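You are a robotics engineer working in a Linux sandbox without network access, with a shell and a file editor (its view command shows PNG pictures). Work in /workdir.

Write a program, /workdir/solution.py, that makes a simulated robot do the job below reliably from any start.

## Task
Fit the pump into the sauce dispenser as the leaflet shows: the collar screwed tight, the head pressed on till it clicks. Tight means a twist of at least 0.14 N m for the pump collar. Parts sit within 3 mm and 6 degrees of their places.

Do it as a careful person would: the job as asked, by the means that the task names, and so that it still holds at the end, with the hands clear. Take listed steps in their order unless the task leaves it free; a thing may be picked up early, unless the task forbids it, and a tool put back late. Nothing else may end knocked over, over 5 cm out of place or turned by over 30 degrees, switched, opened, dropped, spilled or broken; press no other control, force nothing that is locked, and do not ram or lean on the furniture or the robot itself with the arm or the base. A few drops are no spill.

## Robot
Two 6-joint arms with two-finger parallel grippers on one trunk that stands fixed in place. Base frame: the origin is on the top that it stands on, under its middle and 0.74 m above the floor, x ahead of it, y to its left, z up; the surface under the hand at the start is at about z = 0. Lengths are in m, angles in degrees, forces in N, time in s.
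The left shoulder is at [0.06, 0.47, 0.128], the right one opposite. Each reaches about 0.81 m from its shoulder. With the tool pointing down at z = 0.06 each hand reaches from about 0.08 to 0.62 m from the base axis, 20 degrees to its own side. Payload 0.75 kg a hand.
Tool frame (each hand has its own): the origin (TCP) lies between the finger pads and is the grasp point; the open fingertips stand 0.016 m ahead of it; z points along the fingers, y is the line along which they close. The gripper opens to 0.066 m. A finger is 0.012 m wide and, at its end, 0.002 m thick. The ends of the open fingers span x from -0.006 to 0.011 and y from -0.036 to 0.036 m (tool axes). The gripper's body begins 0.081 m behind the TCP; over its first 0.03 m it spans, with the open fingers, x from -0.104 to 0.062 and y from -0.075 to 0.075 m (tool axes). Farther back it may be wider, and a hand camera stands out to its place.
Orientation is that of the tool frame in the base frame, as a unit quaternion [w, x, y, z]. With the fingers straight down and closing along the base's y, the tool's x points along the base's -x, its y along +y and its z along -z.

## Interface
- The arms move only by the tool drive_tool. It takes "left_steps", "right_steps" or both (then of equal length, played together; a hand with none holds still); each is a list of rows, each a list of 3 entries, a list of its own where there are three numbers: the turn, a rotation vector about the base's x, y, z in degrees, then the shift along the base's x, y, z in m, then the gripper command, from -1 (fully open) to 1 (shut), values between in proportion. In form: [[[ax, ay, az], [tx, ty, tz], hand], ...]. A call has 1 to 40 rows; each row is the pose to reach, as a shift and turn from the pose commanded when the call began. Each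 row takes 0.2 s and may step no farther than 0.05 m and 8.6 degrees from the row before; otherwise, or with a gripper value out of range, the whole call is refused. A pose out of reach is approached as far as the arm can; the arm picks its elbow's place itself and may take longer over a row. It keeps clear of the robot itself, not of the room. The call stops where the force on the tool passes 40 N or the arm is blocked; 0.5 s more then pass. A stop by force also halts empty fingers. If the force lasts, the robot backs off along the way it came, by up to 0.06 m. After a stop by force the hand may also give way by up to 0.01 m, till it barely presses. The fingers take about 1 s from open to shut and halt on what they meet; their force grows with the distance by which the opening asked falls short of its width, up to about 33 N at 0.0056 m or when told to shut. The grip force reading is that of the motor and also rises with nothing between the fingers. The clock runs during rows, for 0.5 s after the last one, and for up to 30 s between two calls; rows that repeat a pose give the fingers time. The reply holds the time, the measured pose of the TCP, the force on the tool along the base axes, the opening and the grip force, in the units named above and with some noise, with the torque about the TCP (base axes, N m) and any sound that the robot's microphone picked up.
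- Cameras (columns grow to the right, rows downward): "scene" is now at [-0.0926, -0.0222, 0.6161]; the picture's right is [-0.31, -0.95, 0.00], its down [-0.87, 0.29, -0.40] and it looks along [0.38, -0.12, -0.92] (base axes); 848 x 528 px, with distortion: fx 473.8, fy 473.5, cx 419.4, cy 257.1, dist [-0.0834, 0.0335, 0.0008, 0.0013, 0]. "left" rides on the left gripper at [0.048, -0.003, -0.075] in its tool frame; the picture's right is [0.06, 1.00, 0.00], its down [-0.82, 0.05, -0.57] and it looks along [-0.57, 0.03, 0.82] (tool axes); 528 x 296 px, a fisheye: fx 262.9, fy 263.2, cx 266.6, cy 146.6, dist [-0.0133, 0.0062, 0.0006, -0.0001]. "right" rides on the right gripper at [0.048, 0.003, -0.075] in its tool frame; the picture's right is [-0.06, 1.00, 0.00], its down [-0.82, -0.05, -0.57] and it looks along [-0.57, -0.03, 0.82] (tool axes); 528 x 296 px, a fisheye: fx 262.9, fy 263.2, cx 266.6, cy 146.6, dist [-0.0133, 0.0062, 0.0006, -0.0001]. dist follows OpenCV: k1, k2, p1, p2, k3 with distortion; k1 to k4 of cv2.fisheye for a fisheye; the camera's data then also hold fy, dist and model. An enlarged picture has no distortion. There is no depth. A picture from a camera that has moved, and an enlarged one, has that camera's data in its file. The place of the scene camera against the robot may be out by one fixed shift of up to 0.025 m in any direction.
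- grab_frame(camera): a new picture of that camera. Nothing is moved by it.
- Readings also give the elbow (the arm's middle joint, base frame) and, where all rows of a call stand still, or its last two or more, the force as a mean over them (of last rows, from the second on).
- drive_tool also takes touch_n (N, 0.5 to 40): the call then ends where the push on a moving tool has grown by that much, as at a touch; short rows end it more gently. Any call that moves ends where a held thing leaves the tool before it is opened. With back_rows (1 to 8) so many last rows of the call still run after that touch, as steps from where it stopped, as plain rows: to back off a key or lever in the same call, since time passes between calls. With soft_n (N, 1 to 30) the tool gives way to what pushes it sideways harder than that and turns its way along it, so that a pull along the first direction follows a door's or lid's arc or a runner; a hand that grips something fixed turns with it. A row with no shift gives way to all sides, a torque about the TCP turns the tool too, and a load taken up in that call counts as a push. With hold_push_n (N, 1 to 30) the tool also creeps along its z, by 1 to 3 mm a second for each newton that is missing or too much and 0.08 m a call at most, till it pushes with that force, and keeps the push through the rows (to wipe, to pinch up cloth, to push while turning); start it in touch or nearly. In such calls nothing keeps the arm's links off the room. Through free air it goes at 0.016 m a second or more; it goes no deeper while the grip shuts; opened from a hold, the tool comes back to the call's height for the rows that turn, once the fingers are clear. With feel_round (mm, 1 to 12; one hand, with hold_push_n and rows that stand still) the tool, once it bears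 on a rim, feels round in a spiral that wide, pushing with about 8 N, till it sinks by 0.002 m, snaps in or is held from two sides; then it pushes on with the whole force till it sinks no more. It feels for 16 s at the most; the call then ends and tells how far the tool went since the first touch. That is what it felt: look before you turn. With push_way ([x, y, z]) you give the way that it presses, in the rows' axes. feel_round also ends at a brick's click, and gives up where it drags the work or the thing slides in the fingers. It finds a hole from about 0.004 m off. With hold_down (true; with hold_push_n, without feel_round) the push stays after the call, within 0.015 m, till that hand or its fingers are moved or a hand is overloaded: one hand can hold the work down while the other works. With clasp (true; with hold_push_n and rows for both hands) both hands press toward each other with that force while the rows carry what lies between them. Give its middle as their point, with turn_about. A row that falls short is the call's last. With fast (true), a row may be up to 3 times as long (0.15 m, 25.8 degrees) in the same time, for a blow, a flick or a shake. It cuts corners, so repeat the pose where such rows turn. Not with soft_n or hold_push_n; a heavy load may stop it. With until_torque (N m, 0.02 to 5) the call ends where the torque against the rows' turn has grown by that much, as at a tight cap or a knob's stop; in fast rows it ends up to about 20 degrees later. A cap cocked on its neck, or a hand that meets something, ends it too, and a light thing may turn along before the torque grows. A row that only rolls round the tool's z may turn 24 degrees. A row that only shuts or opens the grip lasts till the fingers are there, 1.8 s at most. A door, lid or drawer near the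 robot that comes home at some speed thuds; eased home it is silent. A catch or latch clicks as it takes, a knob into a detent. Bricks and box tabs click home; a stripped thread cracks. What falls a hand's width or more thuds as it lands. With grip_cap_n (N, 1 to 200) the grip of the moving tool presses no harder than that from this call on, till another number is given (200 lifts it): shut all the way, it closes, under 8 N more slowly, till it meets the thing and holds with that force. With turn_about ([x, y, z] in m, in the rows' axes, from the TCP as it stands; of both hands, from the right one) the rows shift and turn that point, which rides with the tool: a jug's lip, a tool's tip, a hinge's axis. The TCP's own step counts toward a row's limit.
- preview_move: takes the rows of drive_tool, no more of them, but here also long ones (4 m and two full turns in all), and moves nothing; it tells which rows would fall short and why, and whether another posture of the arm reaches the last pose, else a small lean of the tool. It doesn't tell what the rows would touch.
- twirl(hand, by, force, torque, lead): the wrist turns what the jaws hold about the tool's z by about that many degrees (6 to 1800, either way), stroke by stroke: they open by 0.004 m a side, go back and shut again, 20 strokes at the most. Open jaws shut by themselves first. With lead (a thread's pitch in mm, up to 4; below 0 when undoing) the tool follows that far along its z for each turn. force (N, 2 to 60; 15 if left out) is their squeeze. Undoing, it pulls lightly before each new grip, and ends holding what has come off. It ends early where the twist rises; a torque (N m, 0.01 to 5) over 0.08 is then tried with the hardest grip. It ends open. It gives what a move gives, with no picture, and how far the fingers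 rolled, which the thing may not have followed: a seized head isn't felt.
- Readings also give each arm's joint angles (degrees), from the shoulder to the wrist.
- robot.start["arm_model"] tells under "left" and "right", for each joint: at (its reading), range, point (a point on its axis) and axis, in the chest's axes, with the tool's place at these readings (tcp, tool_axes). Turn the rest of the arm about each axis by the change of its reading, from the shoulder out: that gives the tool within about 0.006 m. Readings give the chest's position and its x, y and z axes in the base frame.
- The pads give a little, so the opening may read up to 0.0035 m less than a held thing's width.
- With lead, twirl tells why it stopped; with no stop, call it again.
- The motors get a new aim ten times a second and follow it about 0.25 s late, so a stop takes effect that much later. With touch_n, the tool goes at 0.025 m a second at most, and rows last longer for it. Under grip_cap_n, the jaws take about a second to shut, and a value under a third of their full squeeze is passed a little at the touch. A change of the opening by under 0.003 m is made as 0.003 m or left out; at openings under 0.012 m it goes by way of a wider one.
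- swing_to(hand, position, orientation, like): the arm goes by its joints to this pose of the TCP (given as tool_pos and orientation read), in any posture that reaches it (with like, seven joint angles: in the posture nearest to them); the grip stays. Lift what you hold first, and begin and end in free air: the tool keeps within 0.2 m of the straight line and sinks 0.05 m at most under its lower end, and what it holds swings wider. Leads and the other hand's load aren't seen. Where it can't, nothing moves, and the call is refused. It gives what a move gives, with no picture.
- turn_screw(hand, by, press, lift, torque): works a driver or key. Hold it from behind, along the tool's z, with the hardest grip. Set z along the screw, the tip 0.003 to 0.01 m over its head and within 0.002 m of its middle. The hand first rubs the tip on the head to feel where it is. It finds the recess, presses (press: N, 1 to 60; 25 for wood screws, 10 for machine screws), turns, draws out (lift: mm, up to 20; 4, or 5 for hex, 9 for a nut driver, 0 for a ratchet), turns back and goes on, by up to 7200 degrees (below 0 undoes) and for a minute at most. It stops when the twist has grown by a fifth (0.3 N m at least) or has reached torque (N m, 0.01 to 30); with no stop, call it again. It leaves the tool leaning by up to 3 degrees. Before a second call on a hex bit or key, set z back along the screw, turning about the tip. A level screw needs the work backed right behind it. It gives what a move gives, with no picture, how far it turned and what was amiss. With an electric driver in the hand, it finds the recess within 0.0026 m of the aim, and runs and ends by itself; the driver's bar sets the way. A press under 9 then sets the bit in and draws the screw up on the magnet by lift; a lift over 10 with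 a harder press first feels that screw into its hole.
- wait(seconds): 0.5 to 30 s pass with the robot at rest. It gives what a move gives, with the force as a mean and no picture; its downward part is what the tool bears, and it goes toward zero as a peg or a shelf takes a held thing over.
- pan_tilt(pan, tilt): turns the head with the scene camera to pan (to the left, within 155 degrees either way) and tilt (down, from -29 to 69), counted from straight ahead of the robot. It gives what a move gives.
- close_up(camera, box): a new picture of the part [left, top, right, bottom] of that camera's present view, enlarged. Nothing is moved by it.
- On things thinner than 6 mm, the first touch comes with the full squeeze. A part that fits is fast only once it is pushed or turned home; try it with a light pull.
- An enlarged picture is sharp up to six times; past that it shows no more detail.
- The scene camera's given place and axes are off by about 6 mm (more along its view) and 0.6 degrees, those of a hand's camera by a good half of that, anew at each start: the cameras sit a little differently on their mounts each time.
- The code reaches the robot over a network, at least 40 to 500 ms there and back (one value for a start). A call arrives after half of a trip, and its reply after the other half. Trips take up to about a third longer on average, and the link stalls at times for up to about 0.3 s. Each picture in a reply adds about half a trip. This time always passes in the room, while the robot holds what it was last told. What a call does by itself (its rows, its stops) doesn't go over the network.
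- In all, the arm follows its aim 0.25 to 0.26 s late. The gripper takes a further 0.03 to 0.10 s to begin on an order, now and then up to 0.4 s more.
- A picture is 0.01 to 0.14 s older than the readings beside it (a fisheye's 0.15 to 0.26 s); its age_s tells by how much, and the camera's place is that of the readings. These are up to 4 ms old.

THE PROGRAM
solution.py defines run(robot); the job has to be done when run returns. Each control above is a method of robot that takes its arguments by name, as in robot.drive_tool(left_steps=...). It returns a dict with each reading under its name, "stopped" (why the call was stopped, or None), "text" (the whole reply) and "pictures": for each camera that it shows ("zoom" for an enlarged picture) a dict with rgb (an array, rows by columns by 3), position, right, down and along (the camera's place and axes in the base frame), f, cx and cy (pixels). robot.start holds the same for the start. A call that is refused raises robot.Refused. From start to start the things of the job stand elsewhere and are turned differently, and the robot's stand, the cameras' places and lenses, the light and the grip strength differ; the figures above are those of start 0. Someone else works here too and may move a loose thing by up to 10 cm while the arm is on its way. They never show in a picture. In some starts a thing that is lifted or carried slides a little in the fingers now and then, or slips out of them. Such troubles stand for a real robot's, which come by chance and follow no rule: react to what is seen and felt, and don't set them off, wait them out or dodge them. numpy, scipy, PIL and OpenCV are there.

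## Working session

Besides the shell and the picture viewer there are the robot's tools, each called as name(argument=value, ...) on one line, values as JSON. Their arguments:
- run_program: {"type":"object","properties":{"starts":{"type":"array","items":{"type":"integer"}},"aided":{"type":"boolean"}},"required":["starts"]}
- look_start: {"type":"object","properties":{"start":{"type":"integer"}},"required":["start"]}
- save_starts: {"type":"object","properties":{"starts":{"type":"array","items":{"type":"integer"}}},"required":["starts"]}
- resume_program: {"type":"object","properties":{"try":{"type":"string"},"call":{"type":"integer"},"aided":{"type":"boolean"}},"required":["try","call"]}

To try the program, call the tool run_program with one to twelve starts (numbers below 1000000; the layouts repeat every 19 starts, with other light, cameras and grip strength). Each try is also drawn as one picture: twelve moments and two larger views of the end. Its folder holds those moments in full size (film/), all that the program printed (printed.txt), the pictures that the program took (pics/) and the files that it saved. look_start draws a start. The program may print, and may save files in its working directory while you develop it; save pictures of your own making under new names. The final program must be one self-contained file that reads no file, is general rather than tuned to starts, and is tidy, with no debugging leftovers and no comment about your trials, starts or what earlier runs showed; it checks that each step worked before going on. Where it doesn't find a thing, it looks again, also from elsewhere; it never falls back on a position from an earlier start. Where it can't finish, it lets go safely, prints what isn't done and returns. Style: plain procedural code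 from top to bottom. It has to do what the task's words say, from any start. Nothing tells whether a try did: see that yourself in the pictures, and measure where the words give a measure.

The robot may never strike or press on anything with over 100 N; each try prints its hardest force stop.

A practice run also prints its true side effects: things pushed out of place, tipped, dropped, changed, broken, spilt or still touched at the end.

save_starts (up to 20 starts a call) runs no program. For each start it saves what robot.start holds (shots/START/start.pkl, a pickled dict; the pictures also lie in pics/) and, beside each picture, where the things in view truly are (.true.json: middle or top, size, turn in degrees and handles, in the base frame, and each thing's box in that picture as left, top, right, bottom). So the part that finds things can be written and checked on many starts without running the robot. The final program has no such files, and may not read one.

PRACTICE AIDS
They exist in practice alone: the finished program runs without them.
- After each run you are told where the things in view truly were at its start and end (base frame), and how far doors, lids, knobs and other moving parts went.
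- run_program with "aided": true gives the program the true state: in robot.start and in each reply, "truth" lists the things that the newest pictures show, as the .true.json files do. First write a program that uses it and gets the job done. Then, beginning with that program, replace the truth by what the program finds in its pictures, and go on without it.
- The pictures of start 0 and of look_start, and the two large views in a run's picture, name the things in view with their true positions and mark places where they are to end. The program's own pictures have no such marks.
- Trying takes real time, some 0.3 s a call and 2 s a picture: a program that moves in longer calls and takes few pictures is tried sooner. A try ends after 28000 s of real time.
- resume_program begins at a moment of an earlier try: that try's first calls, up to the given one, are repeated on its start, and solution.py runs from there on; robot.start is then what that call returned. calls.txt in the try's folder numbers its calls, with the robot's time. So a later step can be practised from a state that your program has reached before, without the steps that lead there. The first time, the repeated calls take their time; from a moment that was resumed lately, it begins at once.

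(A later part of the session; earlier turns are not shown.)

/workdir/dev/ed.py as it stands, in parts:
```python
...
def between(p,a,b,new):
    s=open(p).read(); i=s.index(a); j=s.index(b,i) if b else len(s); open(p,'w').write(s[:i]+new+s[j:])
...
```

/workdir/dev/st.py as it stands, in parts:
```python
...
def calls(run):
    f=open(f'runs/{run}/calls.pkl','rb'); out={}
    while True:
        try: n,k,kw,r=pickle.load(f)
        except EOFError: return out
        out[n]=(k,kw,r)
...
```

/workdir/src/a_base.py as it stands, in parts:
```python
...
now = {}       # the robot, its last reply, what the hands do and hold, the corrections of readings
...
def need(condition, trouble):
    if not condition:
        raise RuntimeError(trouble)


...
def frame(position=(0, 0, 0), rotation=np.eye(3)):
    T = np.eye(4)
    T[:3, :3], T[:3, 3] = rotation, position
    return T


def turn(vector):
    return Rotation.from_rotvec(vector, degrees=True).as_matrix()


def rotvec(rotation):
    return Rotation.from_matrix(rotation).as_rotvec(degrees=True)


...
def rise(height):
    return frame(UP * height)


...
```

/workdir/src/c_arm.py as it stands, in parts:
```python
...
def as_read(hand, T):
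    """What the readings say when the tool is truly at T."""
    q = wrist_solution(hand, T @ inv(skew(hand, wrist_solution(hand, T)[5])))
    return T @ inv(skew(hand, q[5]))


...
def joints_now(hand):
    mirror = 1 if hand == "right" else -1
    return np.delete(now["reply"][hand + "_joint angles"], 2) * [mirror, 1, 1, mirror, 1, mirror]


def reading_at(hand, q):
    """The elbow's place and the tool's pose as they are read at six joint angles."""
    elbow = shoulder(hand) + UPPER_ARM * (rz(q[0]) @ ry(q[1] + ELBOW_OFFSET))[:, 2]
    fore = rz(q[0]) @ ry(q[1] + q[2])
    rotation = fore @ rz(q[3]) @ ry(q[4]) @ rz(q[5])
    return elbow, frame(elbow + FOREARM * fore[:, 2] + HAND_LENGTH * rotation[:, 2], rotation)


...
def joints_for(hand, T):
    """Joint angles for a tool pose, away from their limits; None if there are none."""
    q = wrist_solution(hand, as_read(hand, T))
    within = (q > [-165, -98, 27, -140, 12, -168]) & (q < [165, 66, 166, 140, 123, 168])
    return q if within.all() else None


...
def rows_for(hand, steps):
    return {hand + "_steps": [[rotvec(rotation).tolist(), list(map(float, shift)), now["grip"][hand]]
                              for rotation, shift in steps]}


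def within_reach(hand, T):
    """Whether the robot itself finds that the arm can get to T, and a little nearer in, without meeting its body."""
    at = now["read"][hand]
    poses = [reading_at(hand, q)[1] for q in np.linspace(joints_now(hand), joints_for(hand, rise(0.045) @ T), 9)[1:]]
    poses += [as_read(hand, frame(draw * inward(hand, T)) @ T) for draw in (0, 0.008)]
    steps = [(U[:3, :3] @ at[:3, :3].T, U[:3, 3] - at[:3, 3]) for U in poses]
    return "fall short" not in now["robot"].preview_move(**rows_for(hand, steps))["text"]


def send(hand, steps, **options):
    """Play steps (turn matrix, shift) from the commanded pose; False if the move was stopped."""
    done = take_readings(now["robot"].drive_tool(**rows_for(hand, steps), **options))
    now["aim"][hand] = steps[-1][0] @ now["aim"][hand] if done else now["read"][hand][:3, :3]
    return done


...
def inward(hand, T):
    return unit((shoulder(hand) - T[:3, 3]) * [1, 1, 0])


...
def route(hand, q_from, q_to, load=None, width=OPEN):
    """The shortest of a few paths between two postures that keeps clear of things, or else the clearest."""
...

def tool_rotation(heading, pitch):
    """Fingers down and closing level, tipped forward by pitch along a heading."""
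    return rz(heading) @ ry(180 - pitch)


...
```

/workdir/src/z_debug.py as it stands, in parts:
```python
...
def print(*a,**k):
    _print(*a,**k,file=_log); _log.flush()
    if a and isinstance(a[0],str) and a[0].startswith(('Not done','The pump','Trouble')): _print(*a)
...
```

```bash
cd /workdir && cat src/e_plan.py src/g_run.py src/z_debug.py; cat build.sh dev/ed.py dev/lg.sh dev/st.py
```

```text
# ---------------------------------------------------------------- planning
# height: where the pads cross the part's axis; depth: how far along the tool that point lies; width: the
# part's width there; pitch: the tool's liked lean from the part's axis; steepest: the most lean with which
# the hand's camera sees the dispenser. The rest are heights of the part's foot over the table: where it
# clears the dispenser, where it is centred by sight, the steps by which it is then lowered, and its seat.

WAYS = {
    "barrel": dict(height=106, depth=9.5, width=32, pitch=23, steepest=48,
                   clear=136, centred=(84,), lowered=(62, 30), seat=28),
    "spring": dict(height=30, depth=9, width=20, pitch=25, steepest=68,
                   clear=154, centred=(146,), lowered=(134, 123), seat=76),
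    "plunger": dict(height=39, depth=8, width=13, pitch=25, steepest=68,
                    clear=154, centred=(146,), lowered=(133, 119), seat=116),
    "collar": dict(height=24, depth=5, width=53, pitch=25, steepest=58,
                   clear=191, centred=(183, 146, 134), lowered=(118,), seat=115),
    "head": dict(height=13.5, depth=8, width=34, pitch=20, steepest=48,
                 clear=195, centred=(187, 179), lowered=(), seat=164.5),
}
PITCHES = (0, 12, 24, 32, 39, 45, 55, 65)
THREAD, COLLAR_HOME = 3, 105.7   # mm: the collar's way in a turn, and the height of its foot when tight


def grasp_for(name, heading, pitch):
    """The tool's pose on a part, in the part's frame."""
    way, rotation = WAYS[name], tool_rotation(heading, pitch)
    pad = [0.5 if name == "collar" else 2.5, 0, way["depth"]]
    return frame((UP * way["height"] - rotation @ pad) * MM, rotation)


def on_dispenser(height, yaw=0):
    """The pose of a part on the dispenser's axis, with its foot so many mm over the table."""
    return things["dispenser"] @ spin(yaw) @ rise(height * MM)


def shunned(hand, q):
    """A cost for postures near those in which the present step has met with trouble."""
    return 6 * sum(hand == other and np.abs(q - bad).max() < 30 for other, bad in now["troubles"])


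def strain(hand, poses, around, width, margin=0.0):
    """How ill a run of tool poses suits the arm: 0 and up, infinite where it can't be done."""
    cost, last = 0, None
    for T in poses:
        q = joints_for(hand, T)
        if q is None or (last is not None and np.abs(q - last).max() > 70):
            return np.inf
        gap = clearance(hand, q, around, width) - margin
        if gap < 0.002:
            return np.inf
        cost = max(cost, (max(0, 0.03 - gap) / 0.012) ** 2 + (max(0, 55 - q[2]) / 15) ** 2
                   + (max(0, 32 - q[4]) / 9) ** 2 + (q[3] / 70) ** 2 + (q[5] / 130) ** 4 + shunned(hand, q))
        last = q
    return cost


def pick_poses(T):
    """For a grasp pose T: the tool's poses to look from, to grip at and to lift to."""
    return [T @ rise(-0.055), T, rise(0.045) @ T]


def place_poses(name, hand, yaw, grasp):
    """The tool's poses to look from, far enough back to see the dispenser's top, to enter at and to let go at."""
    way = WAYS[name]
    entry = on_dispenser(way["clear"], yaw) @ grasp
    end = on_dispenser(min(way["lowered"], default=way["seat"]), yaw) @ grasp
    eye, along, back = (entry @ now["mount"][hand])[:3, 3], entry[:3, 2], unit(entry[:3, 0] * [1, 1, 0])
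    beyond = (things["dispenser"][:3, 3] - eye - along * (0.102 - eye[2]) / along[2]) @ back
    return [frame(max(0.045, beyond + 0.02) * back + 0.005 * UP) @ entry, entry, end]


def best_seat(name, hand, grasp, around):
    """The least strain with which the hand sets the part in, and the part's turn on the dispenser for it."""
    if angle_between(grasp[:3, 2], -UP) > WAYS[name]["steepest"]:
        return np.inf, 0
    return min((strain(hand, place_poses(name, hand, yaw, grasp), around, WAYS[name]["width"] * MM + 0.012), yaw)
               for yaw in ([0] if name == "head" else range(0, 360, 15)))


def best_grip(name, T):
    """The hand and the grasp for a part at T: one that serves to set it in if there is any, or else to move it."""
    around, found = obstacles(name), []
    for hand, pitch in product(HANDS, PITCHES):
        lean = (abs(pitch - WAYS[name]["pitch"]) / 20) ** 2
        common = None if name == "head" else best_seat(name, hand, grasp_for(name, 0, pitch), around)[0]
        for heading in range(0, 360, 15):
            if name == "head" and abs(np.cos(np.radians(heading))) > 0.75:
                continue
            grasp = grasp_for(name, heading, pitch)
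            cost = lean + strain(hand, pick_poses(T @ grasp), around, OPEN)
            if cost < np.inf:
                seating = best_seat(name, hand, grasp, around)[0] if common is None else common
                found.append((cost + min(seating, 50), hand, grasp))
    for _, hand, grasp in sorted(found, key=lambda plan: plan[0])[:30]:
        if within_reach(hand, T @ grasp):
            return hand, grasp
    need(False, f"neither hand can take the {name}")


def free_places(hand, grasp):
    """Upright poses on the table round the dispenser at which the hand can leave a part, the best first."""
    around, found = obstacles(), []
    middle = things["dispenser"][:3, 3] if "dispenser" in things else [0.25, 0, 0]
    for distance, direction in product((0.17, 0.23, 0.3), range(0, 360, 20)):
        place = middle + rz(direction) @ [distance, 0, 0]
        room = min(distance_to(shape, apply(back, [place + 0.02 * UP]) / MM)[0] for shape, back in around)
        for yaw in range(0, 360, 30) if room > 60 and -0.1 < place[0] < 0.5 and abs(place[1]) < 0.4 else ():
            T = frame(place, rz(yaw))
            cost = strain(hand, pick_poses(T @ grasp), around, OPEN) + 10 * distance + 10 * abs(place[1]) + 200 / room
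            if cost < np.inf:
                found.append((cost, T))
    return [T for _, T in sorted(found, key=lambda place: place[0])]


def stroke_plans():
    """Ways to turn the collar, the best first, as (cost, hand, the tool's pitch, its first heading, the arc)."""
    around, found = obstacles(), []
    headings = np.arange(720, 0, -10)
    for hand, pitch in product(HANDS, (0, 8, 15, 22, 30, 40)):
        free = {}
        for heading in headings[:36]:
            T = things["dispenser"] @ fitted["collar"] @ grasp_for("collar", heading, pitch)
            q, over = joints_for(hand, T), joints_for(hand, rise(0.05) @ T)
            if q is not None and over is not None and over[2] > 32 and abs(q[5]) < 150 and 20 < q[4] < 119:
                if clearance(hand, q, around, fingertips=False) > 0.015:
                    free[heading % 360] = shunned(hand, over)
        run = 0
        for heading in headings:
            run = (run + 1) * (heading % 360 in free)
            if run > 6:
                arc = 10 * (run - 1)
                cost = 600 / arc + pitch / 6 + (hand != now["hand"]) / 2 + free[(heading + arc) % 360]
                found.append((cost, hand, pitch, heading + arc, arc))
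    return sorted(found)


# ------------------------------------------------------------------ the job

def begin(robot):
    """Take in the first readings, and lift the hands over everything on the table."""
    for record in (now, things, fitted, held):
        record.clear()
    pictures = robot.start["pictures"]
    now.update(robot=robot, read={}, grip=dict.fromkeys(HANDS, -1.0), skew=dict.fromkeys(HANDS, np.eye(4)),
               scene_error=np.eye(4), scene_stated=stated_pose(pictures["scene"]), checked=set(), hand="left",
               troubles=[], goal=(None, None))
    take_readings(robot.start)
    now["aim"] = {hand: now["read"][hand][:3, :3] for hand in HANDS}
    now["ordered"] = {hand: wrist_solution(hand, now["read"][hand]) for hand in HANDS}
    now["mount"] = {hand: inv(now["read"][hand]) @ stated_pose(pictures[hand]) for hand in HANDS}


def calibrate():
    """Check the three cameras against the robot's own body, and clear the scene camera's view."""
    for hand in HANDS:
        calibrated = calibrate_mount(hand)
        park(hand)
        need(calibrated or calibrate_mount(hand), f"the {hand} camera does not show the fingers")
    take_readings(now["robot"].pan_tilt(pan=0, tilt=69))
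    whole_scene()
    need(calibrate_scene(), "the scene camera does not show the foot of its mast")


def back_off():
    """After trouble: get the working hand free, without letting go of a part that it holds."""
    hand = now["hand"]
    now["checked"].discard(hand)
    if not holding():
        set_grip(hand, OPEN)
    if tool_pose(hand)[2, 3] < 0.25:
        lift(hand)


def attempt(step, *arguments):
    """Carry out a step, beginning it again after trouble; True if it has worked."""
    now["troubles"].clear()
    for _ in range(6):
        try:
            step(*arguments)
            return True
        except (RuntimeError, now["robot"].Refused) as trouble:
            print(f"Trouble: {trouble}.")
            now["troubles"].append(now["goal"])
            back_off()
    return False


def run(robot):
    begin(robot)
    steps = [("checking the cameras", calibrate),
             ("putting the barrel in", fit_part, "barrel"),
             ("putting the spring in", fit_part, "spring"),
             ("putting the plunger in", fit_part, "plunger"),
             ("putting the collar on", fit_part, "collar"),
             ("screwing the collar tight", screw_collar),
             ("pressing the head on", fit_head)]
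    while steps and attempt(*steps[0][1:]):
        steps.pop(0)
    attempt(set_down)
    for hand in HANDS:
        park(hand)
    if steps:
        print("Not done: " + ", ".join(step[0] for step in steps) + ".")
    else:
        print("The pump is fitted: the collar is tight and the head has clicked on.")


# ---- development hooks
import json, pickle, time, traceback
from PIL import Image
np.set_printoptions(precision=4,suppress=True,linewidth=200)
DBG={'n':0,'t0':time.time()}
_print=print
_log=open('log.txt','a')
def print(*a,**k):
    _print(*a,**k,file=_log); _log.flush()
    if a and isinstance(a[0],str) and a[0].startswith(('Not done','The pump','Trouble')): _print(*a)
def label(model):
    return '+'.join(next((k for k,v in SHAPES.items() if v is s),'other')[:4] for s,_ in model)
def mmv(v): return np.round(np.array(v)*1e3,1).tolist()
_match=match
def match(model,T,picture,span,doubt,blockers=()):
    t=time.process_time(); U,q=_match(model,T,picture,span,doubt,blockers)
    if picture is not None:
        DBG['n']+=1
        pickle.dump(dict(jpg=cv2.imencode('.jpg',picture['rgb'],[1,95])[1],model=model,T=T,U=U,q=q,span=span,doubt=doubt,blockers=blockers,name=label(model),cam={k:picture[k] for k in('T','f','cx','cy','camera')}),open('ov_%03d.pkl'%DBG['n'],'wb'))
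    print('    m#%d'%DBG['n'],picture and picture['camera'],label(model),'q %.2f'%q,'d',mmv(U[:3,3]-T[:3,3]),'rot',rotvec(U[:3,:3]@T[:3,:3].T).round(1).tolist(),'t=%.0f'%now['reply']['time'],'(%.1fs)'%(time.process_time()-t))
    return U,q
class Spy:
    def __init__(s,r): s.r=r; s.start=r.start; s.Refused=r.Refused; s.n=0
    def __getattr__(s,k):
        def f(**kw):
            s.n+=1; r=getattr(s.r,k)(**kw)
            if r.get('truth'): DBG['truth']=r['truth']
            with open('calls.pkl','ab') as out: pickle.dump((s.n,k,kw,{a:b for a,b in r.items() if a!='pictures'}),out)
            extra={a:b for a,b in r.items() if a not in s.start and a not in('truth',) and 'joints allow' not in a and 'of its own' not in a and 'mean force' not in a and a!='stops so far' and k!='preview_move'}
            if extra or r.get('stopped'): print('  call',s.n,k,r.get('stopped'),extra)
            return r
        return f
def truth(name):
    for t in DBG.get('truth') or ():
        if name in t['name']: return [t[k] for k in('centre','yaw','tilt','foot_top_z')]
def traced(name,after=None,before=False):
    f=globals()[name]
    def g(*a,**k):
        args=[x for x in a if isinstance(x,(str,int,float))]
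        if before: print('>',name,args,'call',now['robot'].n,'t=%.0f real=%.0f'%(now['reply']['time'],time.time()-DBG['t0']))
        r=f(*a,**k)
        if after: print('  <',name,args,after(r,*a))
        return r
    globals()[name]=g
def state(hand):
    r=now['reply']; return 'p %s F %s tw %.3f w %.1f/%.0f q6 %.0f'%(mmv(tool_pose(hand)[:3,3]),r[hand+'_contact_force'],twist(hand),opening(hand)*1e3,r[hand+'_finger_force'],r[hand+'_joint angles'][-1])
def rel(T):
    D=inv(things['dispenser'])@T; return 'rel %s tilt %s yaw %.1f'%(mmv(D[:3,3]),np.degrees(D[:2,2]).round(1),bearing(D[:,0]))
def snapshot():
    pickle.dump(dict(now={k:v for k,v in now.items() if k not in('robot','reply')},things=things,fitted=fitted,held=held,start=now['robot'].start),open('state_%d.pkl'%now['robot'].n,'wb'))
    return ''
for n in ('fit_part','screw_collar','fit_head','take','set_in','set_down','check_hand','back_off','find_label','press','right_head','let_go','inspect','sink'): traced(n,before=True)
traced('survey',lambda r:{k:mmv(v[:3,3])+[round(bearing(v[:,0]))] for k,v in things.items()})
traced('attempt',lambda r,*a:(r,snapshot()))
traced('best_grip',lambda r,n,T:(r[0],round(angle_between(r[1][:3,2],-UP)),joints_for(r[0],T@r[1]).round().tolist()))
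traced('within_reach',lambda r,*a:r)
traced('stroke_plans',lambda r:r[:1])
traced('see_dispenser',lambda r,h,s:(rel(held_pose()) if held else '')+' skew %s %s '%(mmv(now['skew'][h][:3,3]),rotvec(now['skew'][h][:3,:3]).round(1))+state(h)+(' TRUTH %s'%truth(held['name']) if held and DBG.get('truth') else ''))
traced('lower',lambda r,h,T:'err %s '%mmv(tool_pose(h)[:3,3]-T[:3,3])+state(h))
traced('see_part',lambda r,h,n,z:(None if r is None else rel(r),truth(n)))
traced('close_in',lambda r,n,h,g,T:'err %s %s '%(mmv((inv(tool_pose(h))@r@g)[:3,3]),rotvec((inv(tool_pose(h))@r@g)[:3,:3]).round(1))+state(h))
traced('roll',lambda r,h,a:state(h)); traced('bear_down',lambda r,h,*a:state(h)+' lean %s'%np.degrees(tool_pose(h)[:2,2]).round(1))
traced('read_label',lambda r,p:(r,bearing(things['dispenser'][:,0])))
_travel=travel
def travel(h,T):
    r=_travel(h,T)
    if not r: print('  travel FAILED',h,mmv(T[:3,3]),state(h))
    return r
_run=run
def run(robot):
    try: _run(Spy(robot))
    except Exception: print(traceback.format_exc()); raise
    print('end real=%.0f'%(time.time()-DBG['t0']),'calls',now['robot'].n,'t',now['reply']['time'])
def resume(robot,path):
    S=pickle.load(open(path,'rb')); robot=Spy(robot); first=robot.start; robot.start=S['start']
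    now.update(S['now'],robot=robot); things.update(S['things']); fitted.update(S['fitted']); held.update(S['held']); take_readings(first)
    return robot
#!/bin/bash
# usage: build.sh [dev file]  -> solution.py
cd /workdir
if [ -z "$1" ]; then cat src/[a-y]_*.py > solution.py; else cat src/[a-z]_*.py $@ > solution.py; fi
python3 -m py_compile solution.py && rm -rf __pycache__ && wc -l solution.py
def sub(p,old,new):
    s=open(p).read(); assert s.count(old)==1,(p,old,s.count(old)); open(p,'w').write(s.replace(old,new))
def between(p,a,b,new):
    s=open(p).read(); i=s.index(a); j=s.index(b,i) if b else len(s); open(p,'w').write(s[:i]+new+s[j:])
A,B,C,D,P,F,G,Z=['/workdir/src/'+n+'.py' for n in 'a_base b_vision c_arm d_search e_plan f_steps g_run z_debug'.split()]
#!/bin/bash
# lg.sh run from-pattern nlines [m]
f=/workdir/runs/$1/log.txt; n=$(grep -n -m1 -F "$2" $f | cut -d: -f1)
tail -n +${n:-1} $f | { if [ "$4" = m ]; then cat; else grep -v "m#"; fi; } | sed "s/np.float64//g; s/'//g; s/  */ /g; s/, /,/g" | cut -c1-${W:-250} | head -${3:-60}
from dev.off import *
ns=load_core(); globals().update(ns); np.set_printoptions(precision=3,suppress=True,linewidth=200)
def calls(run):
    f=open(f'runs/{run}/calls.pkl','rb'); out={}
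    while True:
        try: n,k,kw,r=pickle.load(f)
        except EOFError: return out
        out[n]=(k,kw,r)
def state(run,n,at=None):
    S=pickle.load(open(f'runs/{run}/state_{n}.pkl','rb'))
    for r,k in ((now,'now'),(things,'things'),(fitted,'fitted'),(held,'held')): r.clear(); r.update(S[k])
    now['robot']=Fake(S['start']); C=calls(run); at=at or n
    while 'left_tool_pos' not in C[at][2]: at-=1
    take_readings(C[at][2]); return C
```

```bash
cd /workdir && cat src/f_steps.py
```

```text
# ------------------------------------------------------ the hands' own eyes
SEEN = 0.33   # the share of a part's edges that has to match


def sight(hand, name, T, span):
    """A free-standing part as the hand's camera sees it near T."""
    picture = picture_of(hand, extent(model_of(name), T), span)
    around = in_the_way(name, "block")
    if T[2, 3] > 0.015 and "block" in things and norm(T[:2, 3] - things["block"][:2, 3]) < 0.1:
        around.append((SHAPES["block"], T @ rise(-0.026)))
    seen, quality = match(model_of(name), T, picture, span, (15, 15, 1 if name == "spring" else 2, 8), around)
    if quality < SEEN:
        things.pop(name, None)
    need(quality >= SEEN, f"the {name} is not where it was")
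    return seen


def see_held(picture=None):
    """Measure how the part lies in the fingers."""
    need(holding(), "the part has slipped out of the fingers")
    name, hand = held["name"], held["hand"]
    picture = picture or picture_of(hand, extent(model_of(name), held_pose()), 0.012)
    for span, doubt in ((0.005, (3, 3, 1.5, 3)), (0.015, (8, 8, 12, 12))):
        seen, quality = match(model_of(name), held_pose(), picture, span, doubt, in_the_way(name))
        if quality >= SEEN:
            held["pose"] = inv(tool_pose(hand)) @ seen
            return
    need(False, f"the {name} does not show clearly in the fingers")


def see_dispenser(hand, span):
    """Look at the dispenser, and at the part in the hand, and correct the hand's readings by it; the picture."""
    model, T = model_of("dispenser"), things["dispenser"]
    points = extent(model, T)
    if held.get("hand") == hand:
        points = np.vstack([points, extent(model_of(held["name"]), held_pose())])
    picture = picture_of(hand, points[points[:, 2] > 0.08], span)
    need(picture, "the dispenser is out of the hand's view")
    if held.get("hand") == hand:
        see_held(picture)
    doubt = (15, 15, 4, 4) if span > 0.01 else (5, 5, 1.5, 1.5)
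    seen, quality = match(model, T, picture, span, doubt, in_the_way("dispenser"))
    need(quality > 0.42 and register(hand, seen, T), "the dispenser is not where it was")
    return dict(picture, T=camera_pose(hand))


def check_hand(hand):
    """Find out how far a hand's readings are off, from a look at the dispenser."""
    if hand not in now["checked"]:
        need(go_and_look(viewpoints(on_dispenser(150)[:3, 3], 0.22, [hand])), "the hand can't look at the dispenser")
        see_dispenser(hand, 0.03)
        now["checked"].add(hand)


def offset(T, height, yaw=0):
    """How a pose lies from one on the dispenser's axis: sideways and in height (mm), in tilt and turn (degrees)."""
    D = inv(on_dispenser(height, yaw)) @ T
    return norm(D[:2, 3]) / MM, D[2, 3] / MM, angle_between(D[:3, 2], UP), bearing(D[:3, 0])


def see_part(hand, name, T):
    """The pose of a part that was left on the dispenser near T; None if it does not show there."""
    picture = picture_of(hand, extent(model_of(name), T), 0.015)
    for span, doubt in ((0.006, (1, 6, 1.5, 8)), (0.02, (8, 15, 10, 20))):
        seen, quality = match(model_of(name), T, picture, span, doubt, in_the_way(name))
        if quality >= SEEN:
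            return seen
    return None


def find_label():
    """Turn the dispenser's pose so that its -y face is the one with the label, which the spout is to stand over."""
    T = things["dispenser"]
    picture = picture_of("scene", extent(model_of("dispenser"), T), 0.05)
    if picture and read_label(picture):
        return
    for side in (1, -1):
        point, outward = apply(T, [0, 0.08 * side, 0.06]), side * T[:3, 1]
        views = [(cost, hand, V) for cost, hand, V in viewpoints(point, 0.28, free_hands())
                 if unit((V @ now["mount"][hand])[:3, 3] - point) @ outward > 0.33]
        hand = go_and_look(views)
        if hand:
            see_dispenser(hand, 0.03)
            if read_label(picture_of(hand, np.array([point]), 0.08)):
                return
    need(False, "the label can't be made out")


# ------------------------------------------------------------ handling parts

def close_in(name, hand, grasp, T):
    """Bring the open fingers round a part that stands at T, under the hand's eye, and shut them; its pose."""
    park(HANDS[hand == "left"])
    now["hand"] = hand
    set_grip(hand, OPEN)
    need(travel(hand, pick_poses(T @ grasp)[0]), f"the hand can't get to the {name}")
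    seen = sight(hand, name, T, 0.025)
    need(norm(seen[:3, 3] - T[:3, 3]) < 0.025, f"the {name} has been moved")
    need(settle(hand, seen @ grasp @ rise(-0.028), 1.5, 3), "the hand has met something")
    seen = sight(hand, name, seen, 0.008)
    for _ in range(3):
        need(settle(hand, seen @ grasp, 0.8, 1.0), "the hand has met something")
        seen = sight(hand, name, seen, 0.005)
        if (np.abs((inv(tool_pose(hand)) @ seen @ grasp)[:3, 3]) < np.array([2, 1.3, 2]) * MM).all():
            break
    set_grip(hand, 0)
    need(gripping(hand, name), f"the fingers have not closed on the {name}")
    return seen


def lift(hand):
    """Raise the tool straight up, till what it holds is clear of the table and of the dispenser's stack."""
    height = 0.045
    if held and "dispenser" in things and offset(held_pose(), 0)[0] < 40:
        height = max(0.02, WAYS[held["name"]]["clear"] * MM + 0.004 - held_pose()[2, 3])
    settle(hand, rise(height) @ tool_pose(hand), 4, 3)


def take(name):
    find(name)
    hand, grasp = best_grip(name, things[name])
    check_hand(hand)
    seen = close_in(name, hand, grasp, things[name])
    held.update(name=name, hand=hand, pose=inv(tool_pose(hand)) @ seen)
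    del things[name]
    lift(hand)
    see_held()


def let_go(hand, name):
    """Open the fingers and draw them back along their own length."""
    set_grip(hand, WAYS[name]["width"] * MM + 0.013)
    held.clear()
    glide(hand, tool_pose(hand) @ rise(-0.05), 0.012)
    set_grip(hand, OPEN)


def centre(height, yaw):
    """Bring the held part onto the dispenser's axis at a height, looking after each move."""
    hand = held["hand"]
    for limit in (0.8, 0.8, 1.0, 1.2, 1.6):
        need(settle(hand, on_dispenser(height, yaw) @ inv(held["pose"]), 0.5), "the part has met something")
        see_dispenser(hand, 0.005)
        sideways, up, tilt, _ = offset(held_pose(), height, yaw)
        if sideways < limit and abs(up) < 3 and tilt < 2 * limit:
            return
    need(False, "the part can't be centred")


def sink(height, yaw):
    """Lower the centred part to a height; where it catches, ease it, centre it anew and go on."""
    hand = held["hand"]
    for _ in range(4):
        lower(hand, on_dispenser(height, yaw) @ inv(held["pose"]))
        see_dispenser(hand, 0.005)
        sideways, up, _, _ = offset(held_pose(), height, yaw)
        if up < 3.5 and sideways < 3.5:
            return
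        centre(height + up + 3, yaw)
    need(False, "the part does not go in")


def set_down():
    """Stand the part that a hand holds, if there is one, on a free place on the table."""
    for T in free_places(held["hand"], inv(held["pose"]))[:3] if holding() else ():
        name, hand, goal = held["name"], held["hand"], T @ inv(held["pose"])
        if travel(hand, rise(0.045) @ goal) and holding():
            settle(hand, rise(0.012) @ goal)
            lower(hand, rise(-0.012) @ goal)
            things[name] = T
            let_go(hand, name)
        if not holding():
            return


def set_in(name):
    """Take the part, bring it to the dispenser, centre it and lower it onto its place."""
    if not holding():
        take(name)
    hand, way = held["hand"], WAYS[name]
    cost, yaw = best_seat(name, hand, inv(held["pose"]), obstacles())
    if cost == np.inf:
        set_down()
    need(cost < np.inf, f"the {name} has to be taken anew")
    arrived = travel(hand, place_poses(name, hand, yaw, inv(held["pose"]))[0])
    need(holding(), f"the {name} has slipped out of the fingers")
    need(arrived, "the hand can't get to the dispenser")
    see_dispenser(hand, 0.025)
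    need(settle(hand, on_dispenser(way["clear"], yaw) @ inv(held["pose"]), 2, 3), "the part has met something")
    for height in way["centred"]:
        centre(height, yaw)
    for height in way["lowered"]:
        sink(height, yaw)


def inspect(name, near):
    """See how a fitted part lies: from where the working hand is, if that is near, and else from other sides."""
    T = things["dispenser"] @ fitted[name]
    for hand in [now["hand"]] * near + sorted(HANDS, key=lambda other: other != now["hand"]):
        if near or go_and_look(viewpoints(on_dispenser(150)[:3, 3], 0.16, [hand], (0, 6, 12))):
            see_dispenser(hand, 0.015 if near else 0.03)
            seen = see_part(hand, name, T)
            if seen is not None:
                return seen
        near = False
    del fitted[name]
    need(False, f"the {name} is not to be seen in its place")


# ---------------------------------------------------------------- the steps

TWIST = 0.26   # N m: enough over the 0.14 asked for to cover the error of the reading


def leave(name):
    """Let go of a part that has been set in."""
    fitted[name] = rise(WAYS[name]["seat"] * MM)
    let_go(held["hand"], name)


def take_again(name, seen):
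    things[name] = seen
    del fitted[name]
    need(False, f"the {name} sits amiss")


def fit_part(name):
    """Set a part on the dispenser and see that it sits."""
    survey()
    fresh = name not in fitted
    if fresh:
        set_in(name)
        leave(name)
    seen = inspect(name, fresh and name != "spring")
    sideways, up, tilt, _ = offset(seen, WAYS[name]["seat"])
    if sideways > 2.5 or abs(up) > 3.5 or tilt > 5:
        take_again(name, seen)


def twist(hand):
    """The torque (N m) with which the last joint turns the tool clockwise."""
    return -now["read"][hand][:3, 2] @ now["reply"][hand + "_ft_torque"]


def roll(hand, angle):
    return send(hand, [(turn(now["aim"][hand][:, 2] * angle), np.zeros(3))] * 3)


def tighten(hand, friction):
    """Turn the gripped collar on by small steps, with a firmer and firmer grip, till it bears the full twist."""
    for force in (12, 16, 22):
        set_grip(hand, 0, force)
        for _ in range(6):
            if not roll(hand, 1.5):
                return False
            if twist(hand) - friction > TWIST:
                return True
    return False


def collar_height(hand):
    """Look at the dispenser and measure how far down the collar has got."""
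    see_dispenser(hand, 0.006)
    seen = see_part(hand, "collar", things["dispenser"] @ fitted["collar"])
    need(seen is not None, "the collar is not to be seen on the neck")
    fitted["collar"] = rise(offset(seen, 0)[1] * MM)
    return fitted["collar"][2, 3] / MM


def screw_collar():
    """Run the collar down the neck, stroke by stroke with a light grip, and tighten it."""
    survey()
    ways = stroke_plans()
    need(ways, "neither hand can turn the collar")
    _, hand, pitch, first, arc = ways[0]
    check_hand(hand)
    park(HANDS[hand == "left"])
    now["hand"] = hand

    def pose(angle):
        return things["dispenser"] @ fitted["collar"] @ rise(-THREAD * MM * angle / 360) @ grasp_for(
            "collar", first - angle, pitch)

    set_grip(hand, OPEN)
    need(travel(hand, rise(0.05) @ pose(0)), "the hand can't get to the collar")
    see_dispenser(hand, 0.028)
    settle(hand, rise(0.035) @ pose(0), 1.5, 3)
    for _ in range(1700 // arc + 3):
        collar_height(hand)
        need(settle(hand, pose(0), 1.0), "the hand has met something")
        roll(hand, 3)
        friction = twist(hand)
        set_grip(hand, 0, 8)
        need(gripping(hand, "collar"), "the fingers have not closed on the collar")
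        angles = np.linspace(3, arc, arc // 7 + 1)[1:]
        stroke = [pose(angle) for angle in angles]
        ran_free = drive(hand, stroke, until_torque=0.12)
        turned = angles[np.argmin([norm(rotvec(T[:3, :3] @ tool_pose(hand)[:3, :3].T)) for T in stroke])]
        low = fitted["collar"][2, 3] / MM - THREAD * turned / 360 < COLLAR_HOME + 1.5
        tight = (low or not ran_free) and tighten(hand, friction)
        set_grip(hand, OPEN)
        if tight:
            break
        fitted["collar"] = rise(-THREAD * MM * turned / 360) @ fitted["collar"]
        drive(hand, [pose(0) @ inv(grasp_for("collar", first, pitch)) @ grasp_for("collar", first - angle, pitch)
                     for angle in np.linspace(turned, 0, int(turned // 7) + 2)[1:]])
    fitted["collar"] = rise(COLLAR_HOME * MM) if tight else fitted["collar"]
    glide(hand, rise(0.05) @ tool_pose(hand), 0.012)
    need(tight, "the collar does not come tight")
    need(abs(collar_height(hand) - COLLAR_HOME) < 2, "the collar has stopped short of its seat")
    fitted["collar"] = rise(COLLAR_HOME * MM)


def press(hand, depth):
    """Bear down till the head clicks or the tool has sunk by a depth (m), and take the load off again."""
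    T, pressed, clicked = tool_pose(hand), 0, False
    while pressed < 0.11 and not clicked and tool_pose(hand)[2, 3] > T[2, 3] - depth:
        moved = bear_down(hand, T, 0.004)
        clicked = any(sound in str(now["reply"].get("heard")) for sound in ("snap", "click"))
        pressed += 0.004
        if not moved:
            return clicked
    ahead = pressed - (T[2, 3] - tool_pose(hand)[2, 3]) - 0.005
    for _ in range(3 if ahead > 0 else 0):
        bear_down(hand, T, -ahead / 3)
    return clicked


def right_head(seen, turn_it, press_it):
    """Turn the head on its stem till the spout stands over the label, and press on its top with the fingertips."""
    hand, grasp = best_grip("head", seen)
    check_hand(hand)
    seen = close_in("head", hand, grasp, seen)
    if turn_it:
        axis = frame(seen[:3, 3])
        settle(hand, axis @ spin(-offset(seen, 0)[3]) @ inv(axis) @ tool_pose(hand), 1.5, 3)
    gripped = tool_pose(hand)
    let_go(hand, "head")
    if press_it:
        set_grip(hand, 0.014)
        settle(hand, rise(0.026) @ gripped, 1)
        press(hand, 0.02)
        glide(hand, gripped @ rise(-0.05), 0.012)
        set_grip(hand, OPEN)


def fit_head():
    """Press the head onto the stem till it clicks, and see that it is down with its spout over the label."""
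    survey()
    find_label()
    seat, fresh = WAYS["head"]["seat"], "head" not in fitted
    if fresh:
        set_in("head")
        if not press(held["hand"], (offset(held_pose(), seat)[1] + 3) * MM):
            see_dispenser(held["hand"], 0.008)
            need(offset(held_pose(), seat)[1] < 8, "the head has not gone onto the stem")
        leave("head")
    for again in range(4):
        seen = inspect("head", fresh or again > 0)
        sideways, up, _, yaw = offset(seen, seat)
        if sideways > 5 or up > 9:
            take_again("head", seen)
        if up < 2.5 and abs(yaw) < 3:
            return
        right_head(seen, abs(yaw) > 2, up > 2)
    need(False, "the head does not sit as it should")
```

```bash
cd /workdir && python3 - <<'E'
from dev.ed import *
sub(C,'''    now["aim"][hand] = steps[-1][0] @ now["aim"][hand] if done else now["read"][hand][:3, :3]''','''    now["aim"][hand] = turn(rotvec(steps[-1][0] @ now["aim"][hand])) if done else now["read"][hand][:3, :3]''')
E
W=200 dev/lg.sh 030_start43 "fit_part" 30; python3 - <<'E'
import sys; sys.path.insert(0,'/workdir')
from dev.st import *
C=calls('030_start43')
k=0
for n,(name,kw,r) in C.items():
    if name=='preview_move':
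        k+=1
        if k<6: print(n,list(kw),r['text'][:900]); print()
E
```

```text
> fit_part [barrel] call 7 t=8 real=16
 < survey [] {leaflet: [375.3,273.3,0.0,-96],dispenser: [223.0,-83.3,0.0,-43],block: [109.7,140.4,0.0,-103],collar: [43.9,-267.9,0.0,0],head: [-65.8,-128.9,0.0,-152],barrel: [-96.0,36.2,0.0,0],plunger
> set_in [barrel] call 16 t=8 real=59
> take [barrel] call 16 t=8 real=59
 < within_reach [left] False
 < within_reach [left] False
 < within_reach [left] False
 < within_reach [left] False
 < within_reach [left] False
 < within_reach [left] False
 < within_reach [left] False
 < within_reach [left] False
 < within_reach [left] False
 < within_reach [left] False
 < within_reach [left] False
 < within_reach [left] False
 < within_reach [left] False
 < within_reach [left] False
 < within_reach [left] False
 < within_reach [left] False
 < within_reach [left] False
 < within_reach [right] False
 < within_reach [left] False
 < within_reach [left] False
 < within_reach [right] False
 < within_reach [left] False
 < within_reach [left] False
 < within_reach [right] False
 < within_reach [left] False
 < within_reach [right] False
17 ['left_steps'] left hand would fall short: row 7, 8, 9, 10 (row 7: the arm would meet the robot's body; short by 0.03 m and 4.0 degrees; another posture of the arm reaches the last pose)

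18 ['left_steps'] left hand would fall short: row 7, 8, 9, 10 (row 7: the arm would meet the robot's body; short by 0.051 m and 5.0 degrees; another posture of the arm reaches the last pose)

19 ['left_steps'] left hand would fall short: row 7, 8, 9, 10 (row 7: the arm would meet the robot's body; short by 0.004 m and 1.0 degrees; another posture of the arm reaches the last pose)

20 ['left_steps'] left hand would fall short: row 7, 8, 9, 10 (row 7: the arm would meet the robot's body; short by 0.047 m and 5.0 degrees; another posture of the arm reaches the last pose)

21 ['left_steps'] left hand would fall short: row 7, 8, 9, 10 (row 7: the arm would meet the robot's body; short by 0.03 m and 3.0 degrees; another posture of the arm reaches the last pose)
```

```bash
cd /workdir && python3 - <<'E'
import sys; sys.path.insert(0,'/workdir')
from dev.st import *
C=calls('030_start43')
k=0
for n,(name,kw,r) in C.items():
    if name=='preview_move':
        k+=1
        if k<31: print(n,r['text'][:170].replace('would fall short','').replace('another posture of the arm reaches the last pose','AP'))
E
ls runs/030_start43; cat runs/030_start43/printed.txt | head; grep -c . runs/030_start43/log.txt;  grep -h "within_reach" runs/030_*/log.txt | sort | uniq -c
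```

```text
17 left hand : row 7, 8, 9, 10 (row 7: the arm would meet the robot's body; short by 0.03 m and 4.0 degrees; AP
18 left hand : row 7, 8, 9, 10 (row 7: the arm would meet the robot's body; short by 0.051 m and 5.0 degrees; another posture of the arm reaches the last pos
19 left hand : row 7, 8, 9, 10 (row 7: the arm would meet the robot's body; short by 0.004 m and 1.0 degrees; another posture of the arm reaches the last pos
20 left hand : row 7, 8, 9, 10 (row 7: the arm would meet the robot's body; short by 0.047 m and 5.0 degrees; another posture of the arm reaches the last pos
21 left hand : row 7, 8, 9, 10 (row 7: the arm would meet the robot's body; short by 0.03 m and 3.0 degrees; AP
22 left hand : row 8, 9, 10 (row 8: the arm would meet the robot's body; short by 0.127 m and 19.0 degrees; AP)
23 left hand : row 7, 8, 9, 10 (row 7: the arm would meet the robot's body; short by 0.046 m and 5.0 degrees; another posture of the arm reaches the last pos
24 left hand : row 7, 8, 9, 10 (row 7: the arm would meet the robot's body; short by 0.057 m and 6.0 degrees; another posture of the arm reaches the last pos
25 left hand : row 7, 8, 9, 10 (row 7: the arm would meet the robot's body; short by 0.011 m and 1.0 degrees; another posture of the arm reaches the last pos
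26 left hand : row 7, 8, 9, 10 (row 7: the arm would meet the robot's body; short by 0.042 m and 4.0 degrees; another posture of the arm reaches the last pos
27 left hand : row 7, 8, 9, 10 (row 7: the arm would meet the robot's body; short by 0.06 m and 6.0 degrees; AP
28 left hand : row 7, 8, 9, 10 (row 7: the arm would meet the robot's body; short by 0.085 m and 11.0 degrees; another posture of the arm reaches the last po
29 left hand : row 7, 8, 9, 10 (row 7: the arm would meet the robot's body; short by 0.056 m and 7.0 degrees; another posture of the arm reaches the last pos
30 left hand : row 7, 8, 9, 10 (row 7: the arm would meet the robot's body; short by 0.057 m and 7.0 degrees; another posture of the arm reaches the last pos
31 left hand : row 7, 8, 9, 10 (row 7: the arm would meet the robot's body; short by 0.031 m and 4.0 degrees; another posture of the arm reaches the last pos
32 left hand : row 8, 9, 10 (row 8: the arm would meet the robot's body; short by 0.14 m and 21.0 degrees; AP)
33 left hand : row 7, 8, 9, 10 (row 7: the arm would meet the robot's body; short by 0.078 m and 10.0 degrees; another posture of the arm reaches the last po
34 right hand : row 7, 8, 9, 10 (row 7: the arm would meet the robot's body; short by 0.073 m and 8.0 degrees; another posture of the arm reaches the last po
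35 left hand : row 8, 9, 10 (row 8: the arm would meet the robot's body; short by 0.132 m and 21.0 degrees; AP)
36 left hand : row 7, 8, 9, 10 (row 7: the arm would meet the robot's body; short by 0.104 m and 16.0 degrees; another posture of the arm reaches the last po
37 right hand : row 7, 8, 9, 10 (row 7: the arm would meet the robot's body; short by 0.1 m and 13.0 degrees; another posture of the arm reaches the last pos
38 left hand : row 7, 8, 9, 10 (row 7: the arm would meet the robot's body; short by 0.062 m and 9.0 degrees; another posture of the arm reaches the last pos
39 left hand : row 7, 8, 9, 10 (row 7: the arm would meet the robot's body; short by 0.062 m and 9.0 degrees; another posture of the arm reaches the last pos
40 right hand : row 7, 8, 9, 10 (row 7: the arm would meet the robot's body; short by 0.079 m and 9.0 degrees; another posture of the arm reaches the last po
41 left hand : row 7, 8, 9, 10 (row 7: the arm would meet the robot's body; short by 0.032 m and 5.0 degrees; another posture of the arm reaches the last pos
42 right hand : row 7, 8, 9, 10 (row 7: the arm would meet the robot's body; short by 0.071 m and 9.0 degrees; another posture of the arm reaches the last po
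43 left hand : row 8, 9, 10 (row 8: the arm would meet the robot's body; short by 0.142 m and 24.0 degrees; AP)
44 right hand : row 7, 8, 9, 10 (row 7: the arm would meet the robot's body; short by 0.096 m and 12.0 degrees; another posture of the arm reaches the last p
45 left hand : row 8, 9, 10 (row 8: the arm would meet the robot's body; short by 0.136 m and 24.0 degrees; AP)
46 right hand : row 7, 8, 9, 10 (row 7: the arm would meet the robot's body; short by 0.042 m and 6.0 degrees; another posture of the arm reaches the last po
calls.pkl
calls.txt
film
film.png
log.txt
ov_001.pkl
ov_002.pkl
ov_003.pkl
ov_004.pkl
ov_005.pkl
ov_006.pkl
ov_007.pkl
ov_008.pkl
ov_009.pkl
ov_010.pkl
ov_011.pkl
ov_012.pkl
ov_013.pkl
ov_014.pkl
ov_015.pkl
ov_016.pkl
ov_017.pkl
ov_018.pkl
ov_019.pkl
ov_020.pkl
ov_021.pkl
ov_022.pkl
ov_023.pkl
ov_024.pkl
ov_025.pkl
ov_026.pkl
ov_027.pkl
ov_028.pkl
ov_029.pkl
ov_030.pkl
ov_031.pkl
ov_032.pkl
ov_033.pkl
ov_034.pkl
ov_035.pkl
ov_036.pkl
ov_037.pkl
ov_038.pkl
ov_039.pkl
ov_040.pkl
ov_041.pkl
ov_042.pkl
ov_043.pkl
ov_044.pkl
ov_045.pkl
ov_046.pkl
ov_047.pkl
ov_048.pkl
ov_049.pkl
ov_050.pkl
ov_051.pkl
pics
printed.txt
solution.py
state_247.pkl
state_7.pkl
Trouble: neither hand can take the barrel.
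Trouble: neither hand can take the barrel.
Trouble: neither hand can take the barrel.
Trouble: neither hand can take the barrel.
Trouble: neither hand can take the barrel.
Trouble: neither hand can take the barrel.
Not done: putting the barrel in, putting the spring in, putting the plunger in, putting the collar on, screwing the collar tight, pressing the head on.
273
    144   < within_reach ['left'] False
     18   < within_reach ['left'] True
     36   < within_reach ['right'] False
      4   < within_reach ['right'] True
```

```bash
cd /workdir && ls runs | tail -30; ls runs/028_start24 | grep -v ov_ | head -20; W=220 dev/lg.sh 028_start24 "fit_part" 24
```

```text
025_start0
025_start1
025_start3
025_start4
026_start0
026_start1
026_start7
027_start0
027_start1
027_start2
027_start3
028_start19
028_start20
028_start21
028_start22
028_start23
028_start24
029_start1
030_start25
030_start26
030_start27
030_start28
030_start29
030_start30
030_start31
030_start32
030_start33
030_start34
030_start39
030_start43
calls.pkl
calls.txt
film
film.png
log.txt
pics
printed.txt
solution.py
state_176.pkl
state_6.pkl
> fit_part [barrel] call 6 t=4 real=10
 < survey [] {leaflet: [375.8,272.2,0.0,-96],dispenser: [223.9,-84.0,0.0,-43],block: [109.7,139.6,0.0,77],collar: [44.5,-269.0,0.0,0],head: [-65.6,-129.2,0.0,-152],plunger: [96.6,81.4,26.0,77],spring: [109.9,139.9,26.0,7
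> take [barrel] call 17 t=4 real=46
 < plans [barrel] [((4.6),left,45,[-127.0,12.0,109.0,54.0,53.0,-99.0])]
> check_hand [left] call 64 t=93 real=185
 < see_dispenser [left,0.03] skew [-7.3,-6.9,1.7] [-3. -1.9 1.7] p [195.6,-16.8,251.7] F [-3.9,12.3,-4.9] tw -0.042 w 66.0/0 q6 -2
 < close_in [barrel,left] err [-1.5,0.3,-0.1] [-0.1 -0.2 0.2] p [-85.6,52.8,101.1] F [-4.5,-4.9,0.7] tw 0.040 w 30.6/33 q6 98
> set_in [barrel] call 81 t=124 real=228
 travel FAILED left [196.5,-40.1,254.2] p [-86.3,53.6,144.1] F [-0.8,-0.8,-7.5] tw -0.061 w 30.6/33 q6 91
Trouble: the hand cant get to the dispenser.
> back_off [] call 81 t=124 real=228
> fit_part [barrel] call 82 t=126 real=231
 < survey [] {leaflet: [375.6,273.6,0.0,-97],dispenser: [223.9,-84.1,0.0,-43],block: [109.7,139.6,0.0,77],collar: [44.5,-269.0,0.0,0],head: [-65.6,-129.2,0.0,-152],plunger: [96.6,81.4,26.0,77],spring: [110.0,139.9,26.0,7
> set_in [barrel] call 91 t=133 real=264
 < see_dispenser [left,0.025] rel [-48.3,4.7,135.7] tilt [ 1.4 -0.2] yaw 43.5 skew [-13.4,-10.2,-1.4] [-1.8 -2.1 2.8] p [190.2,-43.9,249.0] F [1.5,-2.3,4.9] tw 0.077 w 30.6/32 q6 29 TRUTH [[0.193,-0.048,0.191],49.0,1,[0.
Trouble: the dispenser is not where it was.
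> back_off [] call 100 t=151 real=294
> fit_part [barrel] call 101 t=153 real=298
 < survey [] {leaflet: [375.6,273.5,0.0,-97],dispenser: [223.9,-84.1,0.0,-43],block: [109.7,139.6,0.0,77],collar: [44.6,-269.0,0.0,0],head: [-65.6,-129.2,0.0,-152],plunger: [96.6,81.4,26.0,77],spring: [110.0,139.9,26.0,7
> set_in [barrel] call 110 t=159 real=328
 < see_dispenser [left,0.025] rel [-47.0,-4.6,136.9] tilt [ 0.5 -0.3] yaw 59.9 skew [-18.7,-5.1,-5.9] [-2.3 -2.3 2.2] p [181.1,-50.8,249.9] F [0.0,-4.5,5.8] tw 0.050 w 30.6/33 q6 58 TRUTH [[0.187,-0.055,0.192],61.0,0,[0.
Trouble: the dispenser is not where it was.
> back_off [] call 118 t=176 real=357
> fit_part [barrel] call 119 t=178 real=360
```

```bash
cd /workdir && python3 - <<'E'
from dev.ed import *
between(C,'def within_reach','def send','')
sub(C,'def tool_rotation','''def within_reach(hand, T):
    """Whether the robot itself finds that the arm gets to T, and a little nearer in, without meeting its body."""
    path = route(hand, joints_now(hand), joints_for(hand, rise(0.045) @ T))
    if path is None:
        return False
    poses = [reading_at(hand, q)[1] for q in path[::-(len(path) // 30 + 1)][::-1]]
    poses += [as_read(hand, frame(draw * inward(hand, T)) @ T) for draw in (0, 0.008)]
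    at = now["read"][hand]
    steps = [(U[:3, :3] @ at[:3, :3].T, U[:3, 3] - at[:3, 3]) for U in poses]
    return "fall short" not in now["robot"].preview_move(**rows_for(hand, steps))["text"]


def tool_rotation''')
sub(P,'''    for _, hand, grasp in sorted(found, key=lambda plan: plan[0])[:30]:
        if within_reach(hand, T @ grasp):
            return hand, grasp
    need(False, f"neither hand can take the {name}")
''','''    need(found, f"neither hand can take the {name}")
    plans = [plan[1:] for plan in sorted(found, key=lambda plan: plan[0])[:30]]
    return next(((hand, grasp) for hand, grasp in plans if within_reach(hand, T @ grasp)), plans[0])
''')
E
./build.sh dev/none.py
```

```text
1582 solution.py
```

run_program(starts=[43,39], aided=true)

```text
start 43: the program ran to its end; ended at 604 s after 349 calls; force stops 0; side effects: none; picture: runs/031_start43/film.png
truly, at the start (base frame, m): sauce dispenser middle [0.224, -0.083, 0.06], turned 137.0 degrees; pump spring middle [0.11, 0.141, 0.046], turned -103.0 degrees; pump plunger middle [0.097, 0.082, 0.055], turned -103.0 degrees; pump collar middle [0.045, -0.269, 0.019], turned -178.0 degrees; pump head middle [-0.078, -0.105, 0.012], turned -152.0 degrees; pump leaflet middle [0.379, 0.275, 0.133], turned -96.0 degrees
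truly, at the end (base frame, m): sauce dispenser middle [0.224, -0.083, 0.06], turned 137.0 degrees; pump plunger middle [0.224, -0.084, 0.145], turned -133.0 degrees; pump collar middle [0.224, -0.083, 0.125], turned 139.0 degrees; pump head middle [0.243, -0.064, 0.177], turned 137.0 degrees; pump leaflet middle [0.379, 0.275, 0.133], turned -96.0 degrees
The pump is fitted: the collar is tight and the head has clicked on.

start 39: the program ran to its end; ended at 690 s after 397 calls; force stops 0; side effects: none; picture: runs/031_start39/film.png
truly, at the start (base frame, m): sauce dispenser middle [0.321, 0.011, 0.06], turned -87.0 degrees; pump barrel middle [0.391, 0.254, 0.056], turned 174.0 degrees; pump spring middle [0.335, 0.194, 0.046], turned -105.0 degrees; pump plunger middle [0.32, 0.136, 0.055], turned -105.0 degrees; pump collar middle [0.197, -0.374, 0.019], turned 153.0 degrees; pump head middle [0.304, -0.121, 0.012], turned -43.0 degrees; pump parts block middle [0.335, 0.194, 0.018], turned -105.0 degrees; pump leaflet middle [0.601, 0.182, 0.133], turned -90.0 degrees
truly, at the end (base frame, m): sauce dispenser middle [0.321, 0.011, 0.06], turned -87.0 degrees; pump barrel middle [0.321, 0.011, 0.084], turned 146.0 degrees; pump spring middle [0.322, 0.01, 0.096], turned -99.0 degrees; pump plunger middle [0.321, 0.01, 0.145], turned -118.0 degrees; pump collar middle [0.321, 0.011, 0.125], turned -29.0 degrees; pump head middle [0.293, 0.009, 0.177], turned -88.0 degrees; pump parts block middle [0.335, 0.194, 0.018], turned -105.0 degrees
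Trouble: the head is not where it was.
The pump is fitted: the collar is tight and the head has clicked on.
```

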